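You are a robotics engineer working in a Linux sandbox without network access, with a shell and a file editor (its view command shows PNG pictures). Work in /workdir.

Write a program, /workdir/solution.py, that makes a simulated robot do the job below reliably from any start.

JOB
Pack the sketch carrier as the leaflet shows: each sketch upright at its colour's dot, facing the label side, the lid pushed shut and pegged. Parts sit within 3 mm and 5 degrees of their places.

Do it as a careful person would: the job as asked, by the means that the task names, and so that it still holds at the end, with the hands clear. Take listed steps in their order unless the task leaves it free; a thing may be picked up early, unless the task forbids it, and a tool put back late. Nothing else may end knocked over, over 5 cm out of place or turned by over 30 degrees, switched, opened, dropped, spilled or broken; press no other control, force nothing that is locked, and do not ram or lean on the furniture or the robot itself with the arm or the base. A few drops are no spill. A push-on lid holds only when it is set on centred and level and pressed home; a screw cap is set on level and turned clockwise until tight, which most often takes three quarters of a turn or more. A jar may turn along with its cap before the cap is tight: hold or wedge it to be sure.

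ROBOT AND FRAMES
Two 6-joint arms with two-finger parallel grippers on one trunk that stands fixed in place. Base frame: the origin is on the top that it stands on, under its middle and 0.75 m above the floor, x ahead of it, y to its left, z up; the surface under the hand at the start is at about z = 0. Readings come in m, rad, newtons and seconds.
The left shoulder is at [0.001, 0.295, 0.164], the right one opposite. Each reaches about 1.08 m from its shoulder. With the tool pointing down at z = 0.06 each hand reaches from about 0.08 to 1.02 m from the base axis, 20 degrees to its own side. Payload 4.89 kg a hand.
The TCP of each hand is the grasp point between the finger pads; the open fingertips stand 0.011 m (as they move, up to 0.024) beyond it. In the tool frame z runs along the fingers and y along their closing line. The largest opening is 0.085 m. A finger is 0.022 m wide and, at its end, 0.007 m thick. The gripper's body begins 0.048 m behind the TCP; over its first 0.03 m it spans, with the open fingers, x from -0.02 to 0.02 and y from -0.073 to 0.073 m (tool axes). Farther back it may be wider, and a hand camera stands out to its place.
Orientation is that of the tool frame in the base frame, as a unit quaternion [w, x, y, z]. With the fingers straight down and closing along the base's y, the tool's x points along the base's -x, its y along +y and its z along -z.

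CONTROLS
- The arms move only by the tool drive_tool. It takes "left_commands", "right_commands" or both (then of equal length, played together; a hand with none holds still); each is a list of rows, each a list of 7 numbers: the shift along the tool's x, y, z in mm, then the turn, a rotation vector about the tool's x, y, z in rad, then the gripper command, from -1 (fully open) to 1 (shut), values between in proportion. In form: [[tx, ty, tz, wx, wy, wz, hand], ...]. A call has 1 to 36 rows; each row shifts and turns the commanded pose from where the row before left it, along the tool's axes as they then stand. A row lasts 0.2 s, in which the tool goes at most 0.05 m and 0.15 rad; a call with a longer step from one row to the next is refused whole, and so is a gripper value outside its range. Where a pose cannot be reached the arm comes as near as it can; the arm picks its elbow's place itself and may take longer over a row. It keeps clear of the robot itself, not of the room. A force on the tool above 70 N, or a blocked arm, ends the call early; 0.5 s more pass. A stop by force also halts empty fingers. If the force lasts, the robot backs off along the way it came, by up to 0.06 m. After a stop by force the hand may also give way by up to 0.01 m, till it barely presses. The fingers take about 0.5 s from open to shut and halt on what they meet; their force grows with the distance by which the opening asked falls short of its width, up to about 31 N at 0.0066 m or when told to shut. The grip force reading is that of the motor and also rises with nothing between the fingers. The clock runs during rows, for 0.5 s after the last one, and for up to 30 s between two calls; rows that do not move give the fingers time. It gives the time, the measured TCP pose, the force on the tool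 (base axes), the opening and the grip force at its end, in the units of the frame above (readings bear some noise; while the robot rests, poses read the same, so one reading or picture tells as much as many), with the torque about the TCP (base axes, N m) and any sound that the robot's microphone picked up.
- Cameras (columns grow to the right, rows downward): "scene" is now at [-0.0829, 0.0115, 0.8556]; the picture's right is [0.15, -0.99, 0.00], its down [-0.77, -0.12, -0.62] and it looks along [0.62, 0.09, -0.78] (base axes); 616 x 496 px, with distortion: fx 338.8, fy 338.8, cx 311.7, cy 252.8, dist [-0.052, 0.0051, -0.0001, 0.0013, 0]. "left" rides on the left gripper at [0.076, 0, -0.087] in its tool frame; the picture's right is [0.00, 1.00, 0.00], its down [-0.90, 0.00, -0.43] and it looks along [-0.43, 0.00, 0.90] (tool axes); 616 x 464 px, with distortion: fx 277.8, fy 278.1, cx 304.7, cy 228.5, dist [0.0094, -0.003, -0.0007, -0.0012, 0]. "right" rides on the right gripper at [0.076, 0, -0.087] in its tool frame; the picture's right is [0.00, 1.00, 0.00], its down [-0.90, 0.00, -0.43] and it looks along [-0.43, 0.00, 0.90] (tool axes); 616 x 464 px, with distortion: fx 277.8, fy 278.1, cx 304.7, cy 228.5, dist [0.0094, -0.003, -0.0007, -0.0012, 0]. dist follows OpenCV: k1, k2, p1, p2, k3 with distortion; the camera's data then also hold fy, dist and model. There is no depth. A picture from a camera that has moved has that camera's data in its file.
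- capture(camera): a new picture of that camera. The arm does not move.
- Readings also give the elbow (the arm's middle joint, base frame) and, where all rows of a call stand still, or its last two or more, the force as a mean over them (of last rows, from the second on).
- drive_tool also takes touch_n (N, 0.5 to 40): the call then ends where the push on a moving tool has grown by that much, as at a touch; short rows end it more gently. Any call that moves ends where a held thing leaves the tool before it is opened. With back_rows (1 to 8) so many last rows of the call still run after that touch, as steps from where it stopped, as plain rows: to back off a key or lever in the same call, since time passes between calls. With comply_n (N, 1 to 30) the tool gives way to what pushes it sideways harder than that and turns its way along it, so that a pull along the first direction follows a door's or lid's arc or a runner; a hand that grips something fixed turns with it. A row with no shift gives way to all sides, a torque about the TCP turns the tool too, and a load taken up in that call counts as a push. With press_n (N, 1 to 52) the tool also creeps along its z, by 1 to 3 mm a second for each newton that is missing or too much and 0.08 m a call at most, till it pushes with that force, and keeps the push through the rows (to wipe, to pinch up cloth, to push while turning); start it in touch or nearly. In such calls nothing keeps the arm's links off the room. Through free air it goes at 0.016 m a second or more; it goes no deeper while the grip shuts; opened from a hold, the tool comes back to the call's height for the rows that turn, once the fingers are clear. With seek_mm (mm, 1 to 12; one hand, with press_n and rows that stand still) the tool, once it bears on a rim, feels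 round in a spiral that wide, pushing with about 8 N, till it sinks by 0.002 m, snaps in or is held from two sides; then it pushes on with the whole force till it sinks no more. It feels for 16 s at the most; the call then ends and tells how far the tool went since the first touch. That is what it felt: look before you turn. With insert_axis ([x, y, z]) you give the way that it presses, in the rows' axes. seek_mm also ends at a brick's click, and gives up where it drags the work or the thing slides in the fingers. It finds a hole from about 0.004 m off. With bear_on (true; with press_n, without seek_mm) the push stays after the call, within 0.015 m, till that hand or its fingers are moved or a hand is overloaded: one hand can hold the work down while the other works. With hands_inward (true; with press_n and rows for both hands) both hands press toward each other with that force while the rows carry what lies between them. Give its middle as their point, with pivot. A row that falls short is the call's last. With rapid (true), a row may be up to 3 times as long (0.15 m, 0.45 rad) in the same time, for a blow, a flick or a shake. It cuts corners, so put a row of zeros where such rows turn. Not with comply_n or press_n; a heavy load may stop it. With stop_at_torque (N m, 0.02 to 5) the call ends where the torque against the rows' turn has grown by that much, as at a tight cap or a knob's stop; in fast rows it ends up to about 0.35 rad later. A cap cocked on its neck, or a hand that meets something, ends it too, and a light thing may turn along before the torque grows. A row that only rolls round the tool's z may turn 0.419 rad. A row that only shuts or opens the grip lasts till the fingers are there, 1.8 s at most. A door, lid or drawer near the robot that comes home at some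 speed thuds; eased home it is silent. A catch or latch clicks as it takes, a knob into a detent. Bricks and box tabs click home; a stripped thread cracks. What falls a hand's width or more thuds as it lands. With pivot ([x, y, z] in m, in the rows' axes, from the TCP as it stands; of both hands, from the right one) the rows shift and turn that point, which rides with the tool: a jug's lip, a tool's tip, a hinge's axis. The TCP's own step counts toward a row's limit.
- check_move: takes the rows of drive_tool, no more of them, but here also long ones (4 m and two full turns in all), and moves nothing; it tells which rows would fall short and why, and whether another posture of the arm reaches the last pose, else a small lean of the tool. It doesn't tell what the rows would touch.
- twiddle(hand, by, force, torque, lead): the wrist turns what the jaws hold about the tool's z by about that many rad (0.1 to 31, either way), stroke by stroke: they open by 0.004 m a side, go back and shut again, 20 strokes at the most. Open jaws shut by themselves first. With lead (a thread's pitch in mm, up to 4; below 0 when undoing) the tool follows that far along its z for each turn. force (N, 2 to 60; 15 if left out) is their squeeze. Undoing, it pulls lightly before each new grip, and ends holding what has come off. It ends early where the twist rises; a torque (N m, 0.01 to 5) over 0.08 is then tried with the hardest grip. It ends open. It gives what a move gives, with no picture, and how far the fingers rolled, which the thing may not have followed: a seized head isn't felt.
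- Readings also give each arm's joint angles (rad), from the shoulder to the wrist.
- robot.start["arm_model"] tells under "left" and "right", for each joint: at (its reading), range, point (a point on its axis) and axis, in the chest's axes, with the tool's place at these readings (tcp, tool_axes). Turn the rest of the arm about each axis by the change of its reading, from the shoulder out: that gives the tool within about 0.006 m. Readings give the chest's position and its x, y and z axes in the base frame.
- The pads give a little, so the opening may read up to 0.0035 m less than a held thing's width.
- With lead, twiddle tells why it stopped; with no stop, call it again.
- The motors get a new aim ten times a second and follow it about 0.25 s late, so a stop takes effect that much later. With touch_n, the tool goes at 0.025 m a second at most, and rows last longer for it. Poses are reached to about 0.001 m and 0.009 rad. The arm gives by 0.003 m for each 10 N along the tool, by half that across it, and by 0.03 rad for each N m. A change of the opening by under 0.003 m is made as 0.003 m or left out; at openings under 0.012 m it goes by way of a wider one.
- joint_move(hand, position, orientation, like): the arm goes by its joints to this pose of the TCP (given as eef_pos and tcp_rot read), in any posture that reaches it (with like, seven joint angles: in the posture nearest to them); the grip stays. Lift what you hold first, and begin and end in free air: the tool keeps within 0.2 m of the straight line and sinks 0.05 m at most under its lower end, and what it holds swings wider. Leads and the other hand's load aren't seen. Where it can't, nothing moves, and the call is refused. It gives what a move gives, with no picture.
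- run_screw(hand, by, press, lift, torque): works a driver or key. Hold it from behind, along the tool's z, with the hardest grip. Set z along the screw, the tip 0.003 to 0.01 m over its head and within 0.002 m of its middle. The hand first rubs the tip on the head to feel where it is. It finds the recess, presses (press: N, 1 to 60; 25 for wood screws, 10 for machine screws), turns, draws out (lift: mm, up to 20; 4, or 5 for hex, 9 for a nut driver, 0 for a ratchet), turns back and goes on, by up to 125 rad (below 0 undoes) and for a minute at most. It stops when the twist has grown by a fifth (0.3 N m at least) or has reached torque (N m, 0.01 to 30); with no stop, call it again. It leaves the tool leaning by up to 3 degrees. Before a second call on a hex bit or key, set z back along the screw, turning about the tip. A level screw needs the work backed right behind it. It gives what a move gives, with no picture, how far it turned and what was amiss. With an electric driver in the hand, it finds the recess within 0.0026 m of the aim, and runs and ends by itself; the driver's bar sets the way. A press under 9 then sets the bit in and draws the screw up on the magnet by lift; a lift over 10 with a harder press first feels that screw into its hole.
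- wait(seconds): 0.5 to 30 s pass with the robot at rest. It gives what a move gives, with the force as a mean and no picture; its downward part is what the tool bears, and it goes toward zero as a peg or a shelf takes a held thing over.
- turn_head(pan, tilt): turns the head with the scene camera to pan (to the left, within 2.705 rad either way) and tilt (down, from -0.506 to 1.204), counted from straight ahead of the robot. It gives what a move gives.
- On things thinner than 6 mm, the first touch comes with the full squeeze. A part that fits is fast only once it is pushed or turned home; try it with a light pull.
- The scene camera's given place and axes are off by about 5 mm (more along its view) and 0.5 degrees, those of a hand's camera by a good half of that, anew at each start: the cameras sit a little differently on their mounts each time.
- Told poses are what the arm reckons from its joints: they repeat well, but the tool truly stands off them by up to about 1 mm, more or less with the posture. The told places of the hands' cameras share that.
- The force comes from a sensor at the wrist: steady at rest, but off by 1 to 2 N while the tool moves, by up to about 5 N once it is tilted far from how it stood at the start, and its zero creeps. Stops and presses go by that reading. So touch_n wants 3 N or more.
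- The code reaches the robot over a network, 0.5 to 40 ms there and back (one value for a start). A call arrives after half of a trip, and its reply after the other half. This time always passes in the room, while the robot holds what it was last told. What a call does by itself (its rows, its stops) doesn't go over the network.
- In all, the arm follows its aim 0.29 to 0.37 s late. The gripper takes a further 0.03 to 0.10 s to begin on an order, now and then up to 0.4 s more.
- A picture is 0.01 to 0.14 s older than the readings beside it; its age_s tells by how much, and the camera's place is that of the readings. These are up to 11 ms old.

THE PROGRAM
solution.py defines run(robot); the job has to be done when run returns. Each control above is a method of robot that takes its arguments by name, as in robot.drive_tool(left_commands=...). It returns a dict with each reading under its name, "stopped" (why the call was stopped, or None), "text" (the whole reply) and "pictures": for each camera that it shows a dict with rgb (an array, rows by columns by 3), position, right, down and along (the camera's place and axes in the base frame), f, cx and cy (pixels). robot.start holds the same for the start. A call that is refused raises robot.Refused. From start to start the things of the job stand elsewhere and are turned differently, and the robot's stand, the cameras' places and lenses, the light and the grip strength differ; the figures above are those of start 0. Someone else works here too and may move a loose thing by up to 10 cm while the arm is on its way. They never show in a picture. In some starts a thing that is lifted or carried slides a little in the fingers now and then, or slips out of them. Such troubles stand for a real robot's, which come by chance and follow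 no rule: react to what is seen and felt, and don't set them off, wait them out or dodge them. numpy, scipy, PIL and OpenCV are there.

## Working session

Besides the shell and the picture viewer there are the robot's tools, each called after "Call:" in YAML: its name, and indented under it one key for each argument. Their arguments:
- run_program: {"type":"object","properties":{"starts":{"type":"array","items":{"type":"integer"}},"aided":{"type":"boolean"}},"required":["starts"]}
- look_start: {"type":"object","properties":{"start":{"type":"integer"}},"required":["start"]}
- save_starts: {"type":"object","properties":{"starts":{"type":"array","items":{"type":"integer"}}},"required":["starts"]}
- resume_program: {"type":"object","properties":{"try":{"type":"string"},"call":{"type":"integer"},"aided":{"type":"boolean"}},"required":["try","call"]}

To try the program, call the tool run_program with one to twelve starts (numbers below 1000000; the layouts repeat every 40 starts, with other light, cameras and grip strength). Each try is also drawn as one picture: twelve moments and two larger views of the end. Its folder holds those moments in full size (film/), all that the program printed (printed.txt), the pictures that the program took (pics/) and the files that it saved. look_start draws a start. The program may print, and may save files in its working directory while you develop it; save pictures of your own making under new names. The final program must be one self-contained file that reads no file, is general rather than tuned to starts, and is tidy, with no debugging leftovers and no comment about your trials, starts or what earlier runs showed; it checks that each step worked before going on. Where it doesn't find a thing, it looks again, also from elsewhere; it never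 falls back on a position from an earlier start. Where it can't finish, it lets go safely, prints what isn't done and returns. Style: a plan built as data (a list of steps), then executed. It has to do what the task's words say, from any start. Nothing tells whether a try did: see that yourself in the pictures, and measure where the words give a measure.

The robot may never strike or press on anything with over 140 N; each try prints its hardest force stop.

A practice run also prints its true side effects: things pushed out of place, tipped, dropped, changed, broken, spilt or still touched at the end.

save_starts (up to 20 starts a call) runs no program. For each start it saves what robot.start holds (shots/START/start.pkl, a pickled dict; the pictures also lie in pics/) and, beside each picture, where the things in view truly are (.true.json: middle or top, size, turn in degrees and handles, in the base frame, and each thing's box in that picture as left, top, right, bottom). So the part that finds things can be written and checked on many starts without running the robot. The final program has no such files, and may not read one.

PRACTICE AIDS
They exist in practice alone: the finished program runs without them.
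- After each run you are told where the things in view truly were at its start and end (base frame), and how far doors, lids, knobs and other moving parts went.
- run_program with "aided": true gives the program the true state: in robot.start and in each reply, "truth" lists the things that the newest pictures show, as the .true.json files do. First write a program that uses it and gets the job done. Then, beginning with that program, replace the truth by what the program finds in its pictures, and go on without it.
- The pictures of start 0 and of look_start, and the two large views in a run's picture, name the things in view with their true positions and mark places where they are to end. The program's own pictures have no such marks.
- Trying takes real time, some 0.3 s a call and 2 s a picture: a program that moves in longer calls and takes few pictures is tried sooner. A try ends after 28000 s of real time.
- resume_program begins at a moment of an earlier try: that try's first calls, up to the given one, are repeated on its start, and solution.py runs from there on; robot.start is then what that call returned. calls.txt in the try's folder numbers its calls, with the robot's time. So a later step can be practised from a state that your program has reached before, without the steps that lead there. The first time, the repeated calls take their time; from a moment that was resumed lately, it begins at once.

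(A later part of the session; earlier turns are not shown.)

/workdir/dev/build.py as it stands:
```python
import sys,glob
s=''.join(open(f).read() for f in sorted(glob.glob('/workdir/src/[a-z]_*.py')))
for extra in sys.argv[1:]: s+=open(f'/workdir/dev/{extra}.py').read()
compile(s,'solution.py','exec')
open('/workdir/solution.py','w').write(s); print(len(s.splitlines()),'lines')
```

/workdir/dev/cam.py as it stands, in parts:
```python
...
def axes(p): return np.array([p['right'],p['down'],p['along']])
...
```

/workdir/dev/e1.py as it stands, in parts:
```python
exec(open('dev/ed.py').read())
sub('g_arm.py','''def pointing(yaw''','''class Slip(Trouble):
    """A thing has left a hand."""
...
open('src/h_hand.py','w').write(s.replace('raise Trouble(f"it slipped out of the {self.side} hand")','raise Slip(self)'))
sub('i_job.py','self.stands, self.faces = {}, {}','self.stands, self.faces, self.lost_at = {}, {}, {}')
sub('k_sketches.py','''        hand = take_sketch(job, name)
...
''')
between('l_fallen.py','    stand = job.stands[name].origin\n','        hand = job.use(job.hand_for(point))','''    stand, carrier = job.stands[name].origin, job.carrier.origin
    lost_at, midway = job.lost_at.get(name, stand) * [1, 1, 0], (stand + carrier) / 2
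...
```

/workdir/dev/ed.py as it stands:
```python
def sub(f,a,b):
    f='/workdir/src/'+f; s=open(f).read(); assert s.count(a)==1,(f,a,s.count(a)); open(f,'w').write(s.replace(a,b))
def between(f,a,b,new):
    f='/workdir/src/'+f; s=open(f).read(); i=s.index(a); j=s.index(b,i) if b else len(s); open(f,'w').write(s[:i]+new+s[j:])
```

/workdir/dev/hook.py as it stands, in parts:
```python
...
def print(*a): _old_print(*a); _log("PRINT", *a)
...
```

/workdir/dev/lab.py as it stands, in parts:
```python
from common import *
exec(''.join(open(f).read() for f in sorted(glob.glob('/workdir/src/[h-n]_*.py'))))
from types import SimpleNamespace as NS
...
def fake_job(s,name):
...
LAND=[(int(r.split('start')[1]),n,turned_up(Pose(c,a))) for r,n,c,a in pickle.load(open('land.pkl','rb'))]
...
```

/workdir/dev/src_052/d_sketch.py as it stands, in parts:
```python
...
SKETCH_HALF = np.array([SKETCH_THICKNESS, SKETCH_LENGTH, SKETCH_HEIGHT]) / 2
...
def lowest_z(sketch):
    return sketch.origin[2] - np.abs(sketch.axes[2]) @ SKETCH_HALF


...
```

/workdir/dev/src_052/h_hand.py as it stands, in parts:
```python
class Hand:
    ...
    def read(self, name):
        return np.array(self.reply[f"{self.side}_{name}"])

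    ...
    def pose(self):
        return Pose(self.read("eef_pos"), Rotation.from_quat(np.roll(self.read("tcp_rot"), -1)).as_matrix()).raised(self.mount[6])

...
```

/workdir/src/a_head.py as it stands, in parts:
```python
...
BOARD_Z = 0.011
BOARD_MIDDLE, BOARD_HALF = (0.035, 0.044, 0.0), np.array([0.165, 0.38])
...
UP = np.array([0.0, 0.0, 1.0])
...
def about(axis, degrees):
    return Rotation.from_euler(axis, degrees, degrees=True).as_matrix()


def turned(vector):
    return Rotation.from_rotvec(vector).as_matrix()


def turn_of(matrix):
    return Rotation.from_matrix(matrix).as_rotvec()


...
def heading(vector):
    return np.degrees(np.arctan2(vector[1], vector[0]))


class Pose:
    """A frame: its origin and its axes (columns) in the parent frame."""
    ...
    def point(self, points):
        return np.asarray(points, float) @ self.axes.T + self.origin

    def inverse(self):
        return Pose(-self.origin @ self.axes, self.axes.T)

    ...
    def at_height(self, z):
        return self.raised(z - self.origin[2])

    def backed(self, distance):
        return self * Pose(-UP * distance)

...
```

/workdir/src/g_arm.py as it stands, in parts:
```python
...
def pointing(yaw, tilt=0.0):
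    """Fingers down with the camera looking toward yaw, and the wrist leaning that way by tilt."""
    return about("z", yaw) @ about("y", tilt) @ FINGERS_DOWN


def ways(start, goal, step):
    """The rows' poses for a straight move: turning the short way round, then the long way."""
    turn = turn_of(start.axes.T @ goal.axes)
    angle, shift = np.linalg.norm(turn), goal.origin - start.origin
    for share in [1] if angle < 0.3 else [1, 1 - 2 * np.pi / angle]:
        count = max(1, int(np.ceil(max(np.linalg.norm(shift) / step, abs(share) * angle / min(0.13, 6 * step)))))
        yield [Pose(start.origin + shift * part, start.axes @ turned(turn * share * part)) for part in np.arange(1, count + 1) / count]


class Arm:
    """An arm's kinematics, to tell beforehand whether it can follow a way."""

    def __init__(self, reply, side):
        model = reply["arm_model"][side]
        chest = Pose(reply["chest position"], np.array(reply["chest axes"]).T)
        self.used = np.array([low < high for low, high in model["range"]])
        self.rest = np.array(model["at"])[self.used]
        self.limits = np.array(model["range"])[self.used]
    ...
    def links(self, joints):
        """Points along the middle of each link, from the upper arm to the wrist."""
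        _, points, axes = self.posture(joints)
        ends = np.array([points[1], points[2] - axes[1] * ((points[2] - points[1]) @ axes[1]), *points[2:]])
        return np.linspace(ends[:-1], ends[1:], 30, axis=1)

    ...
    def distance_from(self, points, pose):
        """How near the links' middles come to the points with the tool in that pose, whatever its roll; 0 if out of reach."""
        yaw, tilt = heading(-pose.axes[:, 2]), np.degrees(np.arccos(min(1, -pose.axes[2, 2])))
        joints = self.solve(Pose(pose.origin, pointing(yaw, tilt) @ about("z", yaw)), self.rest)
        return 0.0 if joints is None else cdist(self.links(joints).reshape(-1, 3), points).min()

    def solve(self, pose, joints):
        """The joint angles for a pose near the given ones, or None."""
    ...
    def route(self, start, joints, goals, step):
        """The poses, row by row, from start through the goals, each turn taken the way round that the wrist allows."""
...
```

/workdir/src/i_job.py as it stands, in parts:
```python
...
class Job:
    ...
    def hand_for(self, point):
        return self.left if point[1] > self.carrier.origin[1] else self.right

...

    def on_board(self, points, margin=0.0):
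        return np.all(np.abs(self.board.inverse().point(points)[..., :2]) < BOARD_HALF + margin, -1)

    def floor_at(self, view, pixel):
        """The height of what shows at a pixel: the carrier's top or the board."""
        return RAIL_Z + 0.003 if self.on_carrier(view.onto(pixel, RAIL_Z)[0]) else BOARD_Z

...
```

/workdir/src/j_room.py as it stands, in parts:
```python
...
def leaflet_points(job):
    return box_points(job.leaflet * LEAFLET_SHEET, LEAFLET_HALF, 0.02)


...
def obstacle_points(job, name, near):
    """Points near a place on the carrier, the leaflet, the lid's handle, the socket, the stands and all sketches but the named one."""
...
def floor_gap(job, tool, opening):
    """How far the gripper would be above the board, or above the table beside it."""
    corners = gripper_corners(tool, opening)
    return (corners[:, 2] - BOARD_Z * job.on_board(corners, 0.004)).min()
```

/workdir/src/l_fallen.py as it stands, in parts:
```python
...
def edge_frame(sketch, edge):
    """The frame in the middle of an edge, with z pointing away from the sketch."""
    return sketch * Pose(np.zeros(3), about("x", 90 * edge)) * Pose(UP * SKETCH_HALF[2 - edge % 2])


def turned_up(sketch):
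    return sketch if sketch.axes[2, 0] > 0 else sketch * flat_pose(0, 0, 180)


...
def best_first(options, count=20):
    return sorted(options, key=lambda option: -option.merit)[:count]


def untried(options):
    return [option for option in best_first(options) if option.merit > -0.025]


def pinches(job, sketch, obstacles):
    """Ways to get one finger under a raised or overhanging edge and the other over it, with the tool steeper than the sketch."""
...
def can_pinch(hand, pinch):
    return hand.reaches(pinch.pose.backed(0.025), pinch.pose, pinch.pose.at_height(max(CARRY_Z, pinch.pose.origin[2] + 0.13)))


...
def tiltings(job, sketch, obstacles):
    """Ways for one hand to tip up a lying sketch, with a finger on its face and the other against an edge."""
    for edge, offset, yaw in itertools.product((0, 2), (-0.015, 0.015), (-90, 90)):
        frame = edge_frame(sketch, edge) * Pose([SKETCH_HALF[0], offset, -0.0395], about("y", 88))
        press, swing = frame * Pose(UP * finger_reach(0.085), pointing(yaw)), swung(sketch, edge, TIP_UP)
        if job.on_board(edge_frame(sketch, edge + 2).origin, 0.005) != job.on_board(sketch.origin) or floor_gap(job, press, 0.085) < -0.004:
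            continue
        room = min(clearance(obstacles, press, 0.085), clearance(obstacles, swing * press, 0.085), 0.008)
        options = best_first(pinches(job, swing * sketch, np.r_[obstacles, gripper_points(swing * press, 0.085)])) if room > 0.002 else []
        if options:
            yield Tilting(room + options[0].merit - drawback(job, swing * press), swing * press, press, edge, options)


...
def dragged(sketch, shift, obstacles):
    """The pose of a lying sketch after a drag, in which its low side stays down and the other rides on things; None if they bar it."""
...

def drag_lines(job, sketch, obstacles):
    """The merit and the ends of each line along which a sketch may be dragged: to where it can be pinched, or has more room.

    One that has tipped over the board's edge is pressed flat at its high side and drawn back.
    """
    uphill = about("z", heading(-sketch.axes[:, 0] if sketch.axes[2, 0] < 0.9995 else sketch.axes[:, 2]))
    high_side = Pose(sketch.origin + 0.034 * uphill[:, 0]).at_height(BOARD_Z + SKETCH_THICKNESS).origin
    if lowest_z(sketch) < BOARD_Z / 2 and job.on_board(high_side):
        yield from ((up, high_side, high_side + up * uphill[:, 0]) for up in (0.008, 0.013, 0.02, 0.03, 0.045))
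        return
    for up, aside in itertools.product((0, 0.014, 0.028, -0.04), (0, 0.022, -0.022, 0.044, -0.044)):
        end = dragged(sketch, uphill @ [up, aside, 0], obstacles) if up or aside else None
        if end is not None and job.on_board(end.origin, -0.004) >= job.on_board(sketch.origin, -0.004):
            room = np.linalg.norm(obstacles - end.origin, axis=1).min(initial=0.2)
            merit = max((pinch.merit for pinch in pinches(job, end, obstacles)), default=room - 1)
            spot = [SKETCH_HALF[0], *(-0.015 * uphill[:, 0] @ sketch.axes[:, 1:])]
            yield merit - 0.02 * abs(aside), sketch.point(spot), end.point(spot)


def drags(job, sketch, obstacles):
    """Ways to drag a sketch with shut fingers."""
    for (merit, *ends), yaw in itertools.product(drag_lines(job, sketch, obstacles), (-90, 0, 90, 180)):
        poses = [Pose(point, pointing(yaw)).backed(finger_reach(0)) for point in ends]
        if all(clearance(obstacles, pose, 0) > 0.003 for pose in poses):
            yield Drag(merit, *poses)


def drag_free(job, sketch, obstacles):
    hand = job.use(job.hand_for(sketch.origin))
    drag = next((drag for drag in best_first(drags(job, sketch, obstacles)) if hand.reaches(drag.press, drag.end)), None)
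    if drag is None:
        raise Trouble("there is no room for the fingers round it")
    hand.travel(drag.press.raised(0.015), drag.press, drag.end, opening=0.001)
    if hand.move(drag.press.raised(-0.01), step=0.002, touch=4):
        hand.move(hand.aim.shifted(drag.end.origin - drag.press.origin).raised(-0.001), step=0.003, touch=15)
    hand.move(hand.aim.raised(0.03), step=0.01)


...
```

```bash
cd /workdir; grep -c CHECK runs/053_start21/log.txt; grep -n -A6 "sight_fallen \[ 338" runs/053_start21/log.txt | cut -c1-220;  grep -n -A8 "sight_fallen \[ 336" runs/053_start38/log.txt | cut -c1-220 | head -24; python3 - <<'EOF'
exec(open('dev/ed.py').read())
between('g_arm.py','def ways(','class Arm:','''def ways(start, goal, step):
    """The rows' poses for a straight move: turning the short way, then with the tool rolling the other way round."""
    turn, shift = turn_of(start.axes.T @ goal.axes), goal.origin - start.origin
    for roll in [0 * UP] if abs(turn[2]) < 0.3 else [0 * UP, -2 * np.pi * np.sign(turn[2]) * UP]:
        count = max(1, int(np.ceil(max(np.linalg.norm(shift) / step, np.linalg.norm(turn + roll) / min(0.13, 6 * step)))))
        yield [Pose(start.origin + shift * part, start.axes @ turned(turn * part) @ turned(roll * part)) for part in np.arange(1, count + 1) / count]


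''')
between('i_job.py','    def on_board(','    def floor_at(','''    def inset(self, points):
        """How far within the board's edges the points are."""
        return (BOARD_HALF - np.abs(self.board.inverse().point(points)[..., :2])).min(-1)

''')
sub('j_room.py','job.on_board(corners, 0.004)','(job.inset(corners) > -0.004)')
sub('l_fallen.py','''        if job.on_board(edge_frame(sketch, edge + 2).origin, 0.005) != job.on_board(sketch.origin) or floor_gap(job, press, 0.085) < -0.004:
''','''        if job.inset(edge_frame(sketch, edge + 2).origin) < -0.005 < job.inset(sketch.origin) or floor_gap(job, press, 0.085) < -0.004:
''')
between('l_fallen.py','def drag_lines(','def drags(','''def shove_lines(job, sketch):
    """Lines, with their merits, for a finger that shoves a sketch back by its low edge after it has tipped off the board."""
    uphill = about("z", heading(-sketch.axes[:, 0]))[:, 0]
    edge = min(range(4), key=lambda edge: edge_frame(sketch, edge).axes[:, 2] @ uphill)
    needed = next((up for up in np.arange(0, 0.06, 0.001) if job.inset(sketch.origin + up * uphill) > 0.007), 0.06)
    for aside in (0, 0.015, -0.015, 0.03, -0.03):
        behind = edge_frame(sketch, edge).point([0, aside, 0.016]) * [1, 1, 0]
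        yield -abs(aside), behind, behind + (needed + 0.007) * uphill


def drag_lines(job, sketch, obstacles):
    """Lines, with their merits, for a finger that drags a sketch by its face: to where it can be pinched, or has more room."""
    uphill = about("z", heading(-sketch.axes[:, 0] if sketch.axes[2, 0] < 0.9995 else sketch.axes[:, 2]))
    for up, aside in itertools.product((0, 0.014, 0.028, -0.04), (0, 0.022, -0.022, 0.044, -0.044)):
        end = dragged(sketch, uphill @ [up, aside, 0], obstacles) if up or aside else None
        if end is not None and job.inset(end.origin) > min(0.006, job.inset(sketch.origin) - 0.004):
            room = np.linalg.norm(obstacles - end.origin, axis=1).min(initial=0.2)
            merit = max((pinch.merit for pinch in pinches(job, end, obstacles)), default=room - 1)
            spot = [SKETCH_HALF[0], *(-0.015 * uphill[:, 0] @ sketch.axes[:, 1:])]
            slippage = 0.35 * uphill @ [up, aside, 0]
            yield merit - 0.02 * abs(aside), sketch.point(spot), end.point(spot) + slippage


''')
sub('l_fallen.py','''    for (merit, *ends), yaw in itertools.product(drag_lines(job, sketch, obstacles), (-90, 0, 90, 180)):
''','''    tipped_off = lowest_z(sketch) < BOARD_Z / 2 < sketch.origin[2] and job.inset(sketch.origin) < 0.007
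    lines = itertools.chain(shove_lines(job, sketch) if tipped_off else [], drag_lines(job, sketch, obstacles))
    for (merit, *ends), yaw in itertools.product(lines, (-90, 0, 90, 180)):
''')
sub('l_fallen.py','yield -abs(aside), behind','yield 0.1 - abs(aside), behind')
sub('l_fallen.py','step=0.003, touch=15)','step=0.003, touch=10)')
EOF
cd dev; cat > tD.py <<'EOF'
from lab import *
for s,n,c in [(21,'blue',(338,-271.1,12.4)),(38,'blue',(336,-220.5,12.5)),(2,'blue',(340,-220.5,12.5)),(8,'blue',(340,-320.5,12.5)),(39,'yellow',(340,355,12.5))]:
    job=fake_job(s,n)
    sk=turned_up(Pose(np.array(c)/1000,about('y',90))); ob=obstacle_points(job,n,sk.origin)
    print(s)
    for p in best_first(pinches(job,sk,ob),8):
        h=job.hand_for(p.pose.backed(0.2).origin); A=h.arm
        lim=A.limits.copy(); A.limits=lim*0+[-9,9]; w=h.route([p.pose.at_height(.38),p.pose]); j=h.read('joint angles')[A.used]
        for q in w or []: j=A.solve(q,j)
        A.limits=lim
        print(f'   {p.merit*1000:.1f}',h.side,p.pose.origin*1000,-p.pose.axes[:,2],p.pose.axes[:,0],can_pinch(h,p),j)
print(A.limits.T)
EOF
python3 tD.py
```

```text
16
341: 565.1 r pinch_fallen/locate_fallen/sight_fallen [ 338.4 -323.9  192.4] e[-0.2  0.5 -0.4] r[-0.  0.  0.] F[-0.9 -0.8  0.2] gap14.7  
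342-   PIC 77 right pinch_fallen/locate_fallen/sight_fallen TRUTH 
343-      find_fallen 0.97 [ 338.1 -271.2   12.1] y27.0 t89.3,-0.4 n[  1.1   0.6 100. ] top[-99.7   7.7   1. ]
344- 574.1 r pinch_fallen/locate_fallen/sight_fallen [ 442.4 -269.6  168.7] e[ 0.4 -0.3 -0.1] r[-0.  -0.2 -0.1] F[-0.8 -0.8  0.5] gap14.7  
345-   PIC 78 right pinch_fallen/locate_fallen/sight_fallen TRUTH 
346-      find_fallen 0.97 [ 338.  -271.1   12.3] y163.0 t89.8,-0.0 n[ -0.4   0.1 100. ] top[-99.7   7.6  -0.4]
347:      sight_fallen [ 338.  -271.1   12.2] y42.0 t89.7,-0.2
348-      CHECK reaches/way_to/can_follow right hand would fall short: row 13, 14, 15, 16 (row 13: the arm would meet the robot's body; short by 0.034 m and 0.0 rad; another posture of the arm
349-      CHECK reaches/way_to/can_follow right hand would fall short: row 13, 14, 15, 16 (row 13: the arm would meet the robot's body; short by 0.034 m and 0.0 rad; another posture of the arm
350-      CHECK reaches/way_to/can_follow right hand would fall short: row 17, 18, 19, 20 (row 17: the arm would meet the robot's body; short by 0.074 m and 0.0 rad; another posture of the arm
351-      CHECK reaches/way_to/can_follow right hand would fall short: row 15, 16, 17, 18 (row 15: the arm would meet the robot's body; short by 0.04 m and 0.087 rad; another posture of the ar
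352-      CHECK reaches/way_to/can_follow right hand would fall short: row 17, 18, 19 (row 17: the arm would meet the robot's body; short by 0.045 m and 0.0 rad; another posture of the arm rea
353-      CHECK reaches/way_to/can_follow right hand would fall short: row 17, 18, 19 (row 17: the arm would meet the robot's body; short by 0.045 m and 0.0 rad; another posture of the arm rea
243:      sight_fallen [ 336.  -220.5   12.6] y-156.6 t89.8,0.1
244-      CHECK reaches/way_to/can_follow right hand would fall short: row 16, 17, 18 (row 16: the arm would meet the robot's body; short by 0.034 m and 0.0 rad; another posture of the arm rea
245-      CHECK reaches/way_to/can_follow right hand would fall short: row 16, 17, 18 (row 16: the arm would meet the robot's body; short by 0.034 m and 0.0 rad; another posture of the arm rea
246-      CHECK reaches/way_to/can_follow right hand would fall short: row 31, 32, 33 (row 31: the arm would meet the robot's body; short by 0.03 m and 0.0 rad; another posture of the arm reac
247-      PINCH right merit -1.8 open 14.7 back [  8.3 -81.5  57.3] slide [-1.1 10.9  0. ]
248- 376.9 r pinch_raised_edge/close_on/close_on [ 307.9 -325.3   40. ] e[ 19.1  68.1 202.9] r[-159.1   36.5    7.3] F[ 2.8 -0.4 -3.2] gap14.8 stopped in row 18 (right hand): the arm was blocked (hand on something outsid
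249-PRINT pack the blue sketch: stopped in row 18 (right hand): the arm was blocked (hand on something outside); the commanded pose is now the measured one
250- 384.8 r clear_hands/clear/park [ 360. -340.  380.] e[ 0.  -0.7 -0. ] r[ 0.2 -0.2 -0.4] F[ 0.3  0.9 -0.2] gap14.8  
251- 388.6 l sketch_is_packed/watch_carrier [420.3   6.5 240. ] e[ 0.7 -0.6  0.5] r[-0.2 -0.2  0.2] F[-0.2  0.6  0.9] gap14.8  
--
280: 421.1 r pinch_fallen/locate_fallen/sight_fallen [ 336.  -274.5  192.8] e[-0.6 -0.3  0.8] r[0.2 0.1 0.2] F[ 0.3 -0.1  0. ] gap14.8  
281-   PIC 72 right pinch_fallen/locate_fallen/sight_fallen TRUTH 
282-      find_fallen 0.97 [ 336.3 -220.7   12.4] y75.1 t89.9,-0.1 n[  0.1   0.2 100. ] top[-99.5 -10.4   0.1]
283- 435.8 r pinch_fallen/locate_fallen/sight_fallen [ 335.8 -221.   200.8] e[ 0.8  0.5 -0.4] r[-0.1  0.1 -0.1] F[ 0.7 -0.3 -0.2] gap14.8  
284-   PIC 73 right pinch_fallen/locate_fallen/sight_fallen TRUTH 
285-      find_fallen 0.90 [ 336.1 -220.3   12.6] y-135.6 t89.8,0.1 n[ -0.2  -0.2 100. ] top[-99.5 -10.3  -0.3]
286:      sight_fallen [ 336.2 -220.5   12.5] y-166.6 t89.9,0.0
287- 453.6 r pinch_fallen/drag_free [ 351.1 -219.    53. ] e[0.1 0.1 0.2] r[-0.2  0.1 -0.3] F[ 0.   0.4 -0.1] gap0.0  
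288- 456.2 r pinch_fallen/drag_free [ 351.1 -219.    28. ] e[ 0.6  0.2 10.8] r[-0.2 -0.  -0.2] F[0.4 0.5 0.2] gap0.0 TOUCH 
289- 460.6 r pinch_fallen/drag_free [ 328.4 -265.5   37.8] e[-0.2 -0.6  0.2] r[ 0.2 -0.2  0. ] F[0.8 1.3 1.9] gap0.0  
290- 462.1 r pinch_fallen/drag_free [ 328.4 -265.5   67.8] e[-1.  -0.7 -1. ] r[0. 0. 0.] F[ 0.6  0.3 -1.2] gap0.0  
291- 465.7 r pinch_fallen/locate_fallen/sight_in_carrier [374.6  -5.  270. ] e[-0.7 -0.9 -0.2] r[ 0.2 -0.2 -0.2] F[ 0.4  0.  -0.4] gap14.8  
292-   PIC 74 right pinch_fallen/locate_fallen/sight_in_carrier TRUTH blue [ 319. -256.   10.] y96.0 t99
293- 467.8 r pinch_fallen/locate_fallen/sight_in_carrier [434.6  -4.6 270. ] e[0.2 0.4 0.2] r[ 0.1 -0.1 -0.2] F[-0.2  0.2 -0.8] gap14.8  
21
   -1.5 right [ 305.6  -351.92   25.66] [-0.   -0.82  0.57] [-1.  0. -0.] True [-0.99 -0.    2.67  1.79  1.11 -1.21]
   -1.5 right [ 305.6  -351.92   25.66] [-0.   -0.82  0.57] [ 1. -0.  0.] True [-0.99 -0.    2.67  1.79  1.11  1.93]
   -1.8 right [ 299.3  -351.92   25.66] [-0.   -0.82  0.57] [-1.  0. -0.] True [-1.01 -0.02  2.68  1.78  1.12 -1.23]
   -1.8 right [ 299.3  -351.92   25.66] [-0.   -0.82  0.57] [ 1. -0.  0.] True [-1.01 -0.02  2.68  1.78  1.12  1.91]
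   -50.1 right [ 274.68 -271.1    25.66] [-0.82  0.    0.57] [-0.  1. -0.] False [-0.19 -0.5   1.85  1.35  1.57  1.38]
   -50.1 right [ 274.68 -271.1    25.66] [-0.82  0.    0.57] [-0. -1. -0.] False [-0.19 -0.5   1.85  1.35  1.57  1.38]
   -50.8 right [ 274.68 -248.6    25.66] [-0.82  0.    0.57] [-0.  1. -0.] False [-0.19 -0.5   1.85  1.35  1.57  1.38]
   -50.8 right [ 274.68 -248.6    25.66] [-0.82  0.    0.57] [-0. -1. -0.] False [-0.19 -0.5   1.85  1.35  1.57  1.38]
38
   -1.5 right [ 303.6  -301.32   25.76] [-0.   -0.82  0.57] [-1.  0. -0.] True [-0.87 -0.06  2.74  1.85  1.01 -1.12]
   -1.5 right [ 303.6  -301.32   25.76] [-0.   -0.82  0.57] [ 1. -0.  0.] True [-0.87 -0.06  2.74  1.85  1.01  2.02]
   -1.8 right [ 297.3  -301.32   25.76] [-0.   -0.82  0.57] [-1.  0. -0.] True [-0.89 -0.08  2.75  1.83  1.03 -1.13]
   -1.8 right [ 297.3  -301.32   25.76] [-0.   -0.82  0.57] [ 1. -0.  0.] True [-0.89 -0.08  2.75  1.83  1.03  2.01]
   -51.5 right [ 272.68 -265.5    25.76] [-0.82  0.    0.57] [-0. -1. -0.] False [-0.19 -0.5   1.85  1.35  1.57  1.39]
   -51.8 right [ 272.68 -274.25   25.76] [-0.82  0.    0.57] [-0. -1. -0.] False [-0.19 -0.5   1.85  1.35  1.57  1.39]
   -53.8 right [ 272.68 -243.     25.76] [-0.82  0.    0.57] [-0. -1. -0.] False [-0.19 -0.5   1.85  1.35  1.57  1.39]
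2
   -1.5 right [ 307.6  -301.32   25.76] [-0.   -0.82  0.57] [-1.  0. -0.] True [-0.85 -0.05  2.73  1.86  1.   -1.11]
   -1.5 right [ 307.6  -301.32   25.76] [-0.   -0.82  0.57] [ 1. -0.  0.] True [-0.85 -0.05  2.73  1.86  1.    2.04]
   -1.8 right [ 301.3  -301.32   25.76] [-0.   -0.82  0.57] [-1.  0. -0.] True [-0.87 -0.07  2.74  1.84  1.02 -1.12]
   -1.8 right [ 301.3  -301.32   25.76] [-0.   -0.82  0.57] [ 1. -0.  0.] True [-0.87 -0.07  2.74  1.84  1.02  2.02]
   -50.1 right [ 276.68 -220.5    25.76] [-0.82  0.    0.57] [-0. -1. -0.] False [-0.19 -0.5   1.85  1.35  1.57  1.38]
   -50.8 right [ 276.68 -243.     25.76] [-0.82  0.    0.57] [-0. -1. -0.] False [-0.19 -0.5   1.85  1.35  1.57  1.38]
   -51.5 right [ 276.68 -265.5    25.76] [-0.82  0.    0.57] [-0.  1. -0.] False [-0.19 -0.5   1.85  1.35  1.57  1.38]
   -51.5 right [ 276.68 -265.5    25.76] [-0.82  0.    0.57] [-0. -1. -0.] False [-0.19 -0.5   1.85  1.35  1.57  1.38]
8
   -1.5 right [ 307.6  -401.32   25.76] [-0.   -0.82  0.57] [-1.  0. -0.] True [-1.08  0.06  2.58  1.75  1.18 -1.27]
   -1.5 right [ 307.6  -401.32   25.76] [-0.   -0.82  0.57] [ 1. -0.  0.] True [-1.08  0.06  2.58  1.75  1.18  1.87]
   -1.8 right [ 301.3  -401.32   25.76] [-0.   -0.82  0.57] [-1.  0. -0.] True [-1.1   0.05  2.6   1.74  1.19 -1.29]
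   -1.8 right [ 301.3  -401.32   25.76] [-0.   -0.82  0.57] [ 1. -0.  0.] True [-1.1   0.05  2.6   1.74  1.19  1.85]
   -51.5 right [ 276.68 -365.5    25.76] [-0.82  0.    0.57] [-0. -1. -0.] False [-0.19 -0.5   1.85  1.35  1.57  1.38]
   -51.8 right [ 276.68 -374.25   25.76] [-0.82  0.    0.57] [-0. -1. -0.] False [-0.19 -0.5   1.85  1.35  1.57  1.38]
   -53.7 right [ 276.68 -343.     25.76] [-0.82  0.    0.57] [-0. -1. -0.] False [-0.19 -0.5   1.85  1.35  1.57  1.38]
39
   -1.5 left [307.6  435.82  25.76] [0.   0.82 0.57] [ 1. -0.  0.] True [-1.13  0.11  2.52  1.72  1.22 -4.45]
   -1.5 left [307.6  435.82  25.76] [0.   0.82 0.57] [-1.  0. -0.] True [-1.13  0.11  2.52  1.72  1.22 -1.31]
   -1.8 left [301.3  435.82  25.76] [0.   0.82 0.57] [ 1. -0.  0.] True [-1.15  0.1   2.54  1.72  1.23 -4.46]
   -1.8 left [301.3  435.82  25.76] [0.   0.82 0.57] [-1.  0. -0.] True [-1.15  0.1   2.54  1.72  1.23 -1.32]
   -3.4 left [307.6  274.18  25.76] [-0.   -0.82  0.57] [ 1. -0.  0.] True [ 0.63  0.31  2.31  1.92  2.3  -2.24]
   -50.1 left [276.68 355.    25.76] [-0.82  0.    0.57] [-0.  1. -0.] False [-0.19 -0.5   1.85  1.35  1.57 -1.76]
   -50.1 left [276.68 355.    25.76] [-0.82  0.    0.57] [-0. -1. -0.] False [-0.19 -0.5   1.85  1.35  1.57 -1.76]
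   -50.8 left [276.68 377.5   25.76] [-0.82  0.    0.57] [-0.  1. -0.] False [-0.19 -0.5   1.85  1.35  1.57 -1.76]
[[-2.97 -1.66  0.03 -1.15 -2.97 -3.05]
 [ 2.97  1.95  2.86  4.76  2.97  3.05]]
```

```bash
cd /workdir; python3 - <<'EOF'
exec(open('dev/ed.py').read())
between('g_arm.py','    def distance_from(','    def solve(','''    def joints_for(self, pose):
        """The joint angles with the tool in that pose, but for its roll; or None."""
        yaw, tilt = heading(-pose.axes[:, 2]), np.degrees(np.arccos(min(1, -pose.axes[2, 2])))
        return self.solve(Pose(pose.origin, pointing(yaw, tilt) @ about("z", yaw)), self.rest)

''')
between('l_fallen.py','def drawback(','def best_first(','''def awkwardness(job, pose):
    """Grows as the arm on that side would come near the leaflet, or fold up against itself."""
    arm = job.hand_for(pose.backed(0.2).origin).arm
    joints = arm.joints_for(pose)
    if joints is None:
        return 0.1
    gap = cdist(arm.links(joints).reshape(-1, 3), leaflet_points(job)).min()
    return 20 * max(0, 0.05 - gap) ** 2 + 0.3 * max(0, joints[2] - 2.55)


def drawback(job, pose):
    """Grows with earlier goes from about this pose, and with an awkward arm."""
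    def likeness(tried, back, spread):
        apart = np.linalg.norm(pose.backed(back).origin - tried.backed(back).origin)
        return np.exp(-(apart / spread) ** 2) * (pose.axes[:, 1] @ tried.axes[:, 1]) ** 4

    return awkwardness(job, pose) + sum(0.01 * likeness(tried, 0.1, 0.05) + 0.035 * likeness(tried, -0.02, 0.02) for tried in job.tried)


''')
EOF
cd dev; cat > tE.py <<'EOF'
from lab import *
for s,n,sk in LAND:
    job=fake_job(s,n); ob=obstacle_points(job,n,sk.origin); t0=time.time()
    ps=[p for p in untried(pinches(job,sk,ob)) if can_pinch(job.hand_for(p.pose.backed(0.2).origin),p)][:1]
    ts=[] if ps or sk.axes[2,0]<0.99 else untried(tiltings(job,sk,ob))
    print(s,n,np.round((sk.origin-job.carrier.origin)*1000),'n',np.round(sk.axes[:,0]*100),'P' if ps else '',f'{ps[0].merit*1000:.0f} {np.round(-ps[0].pose.axes[:,2]*10)} o{ps[0].opening*1000:.0f}' if ps else '',f'T{len(ts)} {ts[0].merit*1000:.0f}' if ts else '',flush=True)
EOF
python3 tE.py > /tmp/new.txt & 
sed 's#/workdir/src/#/workdir/dev/src_052/#' common.py > common_old.py; sed 's#/workdir/src/#/workdir/dev/src_052/#; s/from common /from common_old /; /job.board=/d' lab.py > lab_old.py; sed 's/from lab /from lab_old /' tE.py > tE_old.py; python3 tE_old.py > /tmp/old.txt; wait; paste -d'|' /tmp/new.txt <(sed 's/.*\] \(P\| \)/\1/;' /tmp/old.txt | cut -c1-60) | sed 's/\. / /g; s/\.\]/]/g; s/  */ /g'
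```

```text
2 green [-36 42 116] n [-8 24 97] P 4 [ 2 -6 8] o22 |P 4 [ 2 -6 8] o22 
6 purple [-11 150 15] n [ 2 1 100] T2 11| T2 11
13 green [ 57 167 27] n [-24 -2 97] P 2 [5 0 9] o26 |P -2 [-2 7 7] o23 
13 purple [ 33 245 29] n [-24 -4 97] P 4 [2 7 7] o24 |P 4 [2 7 7] o24 
23 purple [ 20 327 28] n [-22 0 97] P 5 [7 2 7] o24 |P 3 [-0 -7 7] o26 
27 orange [ 59 -140 52] n [90 8 43] P 8 [-4 0 9] o14 |P 8 [-4 0 9] o14 
27 purple [-59 112 64] n [ 4 82 57] P 6 [-1 -6 8] o14 |P 6 [-1 -6 8] o14 
12 pink [ -10 -227 21] n [-21 0 98] P -0 [-1 -8 6] o17 | 
12 orange [ 67 -158 25] n [29 5 95] P 5 [-6 -1 8] o24 |P 4 [-6 -1 8] o24 
20 orange [ -42 -106 114] n [ -0 -21 98] P 5 [ 8 -3 5] o24 |P 4 [1 8 6] o20 
26 orange [-48 -16 119] n [23 11 97] P 3 [-3 -6 7] o24 |P -5 [-2 -5 8] o23 
21 orange [ 100 -226 21] n [-17 -2 99] P 0 [ 6 -0 8] o23 |P -15 [ 6 -0 8] o23 
22 orange [ 47 -154 25] n [-2 21 98] P 4 [ 1 -7 7] o24 |P 4 [ 1 -7 7] o24 
0 green [-14 311 25] n [ 5 -5 100] P 1 [0 8 6] o17 | T4 11
0 purple [-49 4 116] n [19 1 98] P 3 [-2 8 6] o24 |P 2 [-1 7 7] o26 
5 purple [ 90 293 24] n [17 -3 98] P 4 [-7 -0 7] o22 |P 4 [-6 -0 8] o26 
12 blue [-152 -223 9] n [-16 0 99] | 
26 blue [ -70 -169 27] n [-15 33 93] P 4 [ 3 -6 7] o20 |P 4 [ 3 -6 7] o20 
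5 blue [ -6 -181 22] n [-23 0 97] P 2 [ 5 -0 9] o26 |P -0 [ 5 -0 9] o26 
5 green [ -7 352 22] n [-28 -2 96] P 2 [5 0 9] o26 |P 1 [5 0 9] o26 
5 yellow [ 15 223 14] n [ -7 -0 100] T7 13| T7 11
26 green [-55 211 12] n [ -0 0 100] T8 13| T5 13
20 purple [ 13 181 26] n [-4 11 99] T7 13| T8 11
2 blue [ 5 -190 24] n [-27 0 96] P 2 [5 0 9] o26 |P -0 [5 0 9] o26 
13 pink [ -10 -219 21] n [-20 0 98] P -4 [-1 -8 6] o15 | 
6 yellow [ 26 300 54] n [-96 9 26] P 7 [ 3 -0 10] o14 |P 7 [ 3 -0 10] o14 
2 yellow [ 32 160 15] n [ -7 0 100] T4 11| T4 11
2 purple [-11 146 15] n [ 7 0 100] T2 11| T2 11
6 pink [ -20 -170 22] n [22 1 97] P 2 [-5 -0 8] o26 | 
6 yellow [ 30 164 12] n [ -0 0 100] T6 11| T4 11
6 green [-15 278 23] n [-21 -0 98] P 3 [5 0 8] o26 |P 1 [5 0 8] o26 
13 orange [ 64 -169 26] n [32 2 95] P 5 [-6 -0 8] o24 |P 5 [-6 -0 8] o24 
23 pink [ -2 -173 23] n [-24 0 97] P 2 [5 0 9] o26 |P -0 [5 0 9] o26 
23 green [-40 187 12] n [ -0 0 100] T5 12| T3 11
23 orange [ 86 -200 23] n [24 0 97] P 4 [-7 0 8] o24 |P 4 [-7 0 8] o24 
27 yellow [ 33 140 15] n [ -7 0 100] T2 11| T2 11
1 purple [ 13 178 16] n [ -7 -1 100] T5 13| T5 12
3 green [-39 155 12] n [ -0 0 100] T3 13| T3 10
3 yellow [-10 312 21] n [-19 0 98] P 1 [6 0 8] o23 |P -3 [6 0 8] o23 
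23 green [-20 232 12] n [ -0 0 100] T8 12| T8 12
2 green [-17 240 12] n [ -0 0 100] T8 10| T8 11
6 yellow [ 41 144 14] n [ -5 0 100] T3 11| T3 11
2 yellow [ 25 185 15] n [ -5 -0 100] T6 11| T6 11
12 purple [107 349 23] n [24 0 97] P 3 [-7 -0 8] o24 |P 3 [-7 -0 8] o24 
23 yellow [-49 330 28] n [-34 1 94] P 4 [-2 8 5] o24 |P 4 [-2 8 5] o24 
23 blue [ 7 -148 23] n [-26 2 97] P 0 [ 5 -0 9] o26 |P -3 [ 5 -0 9] o26 
2 pink [ 106 -165 22] n [-24 0 97] P 2 [ 7 -0 8] o22 |P -11 [ 5 -0 9] o26 
```

```bash
cd /workdir; python3 dev/build.py hook exp_near
```

```text
2257 lines
```

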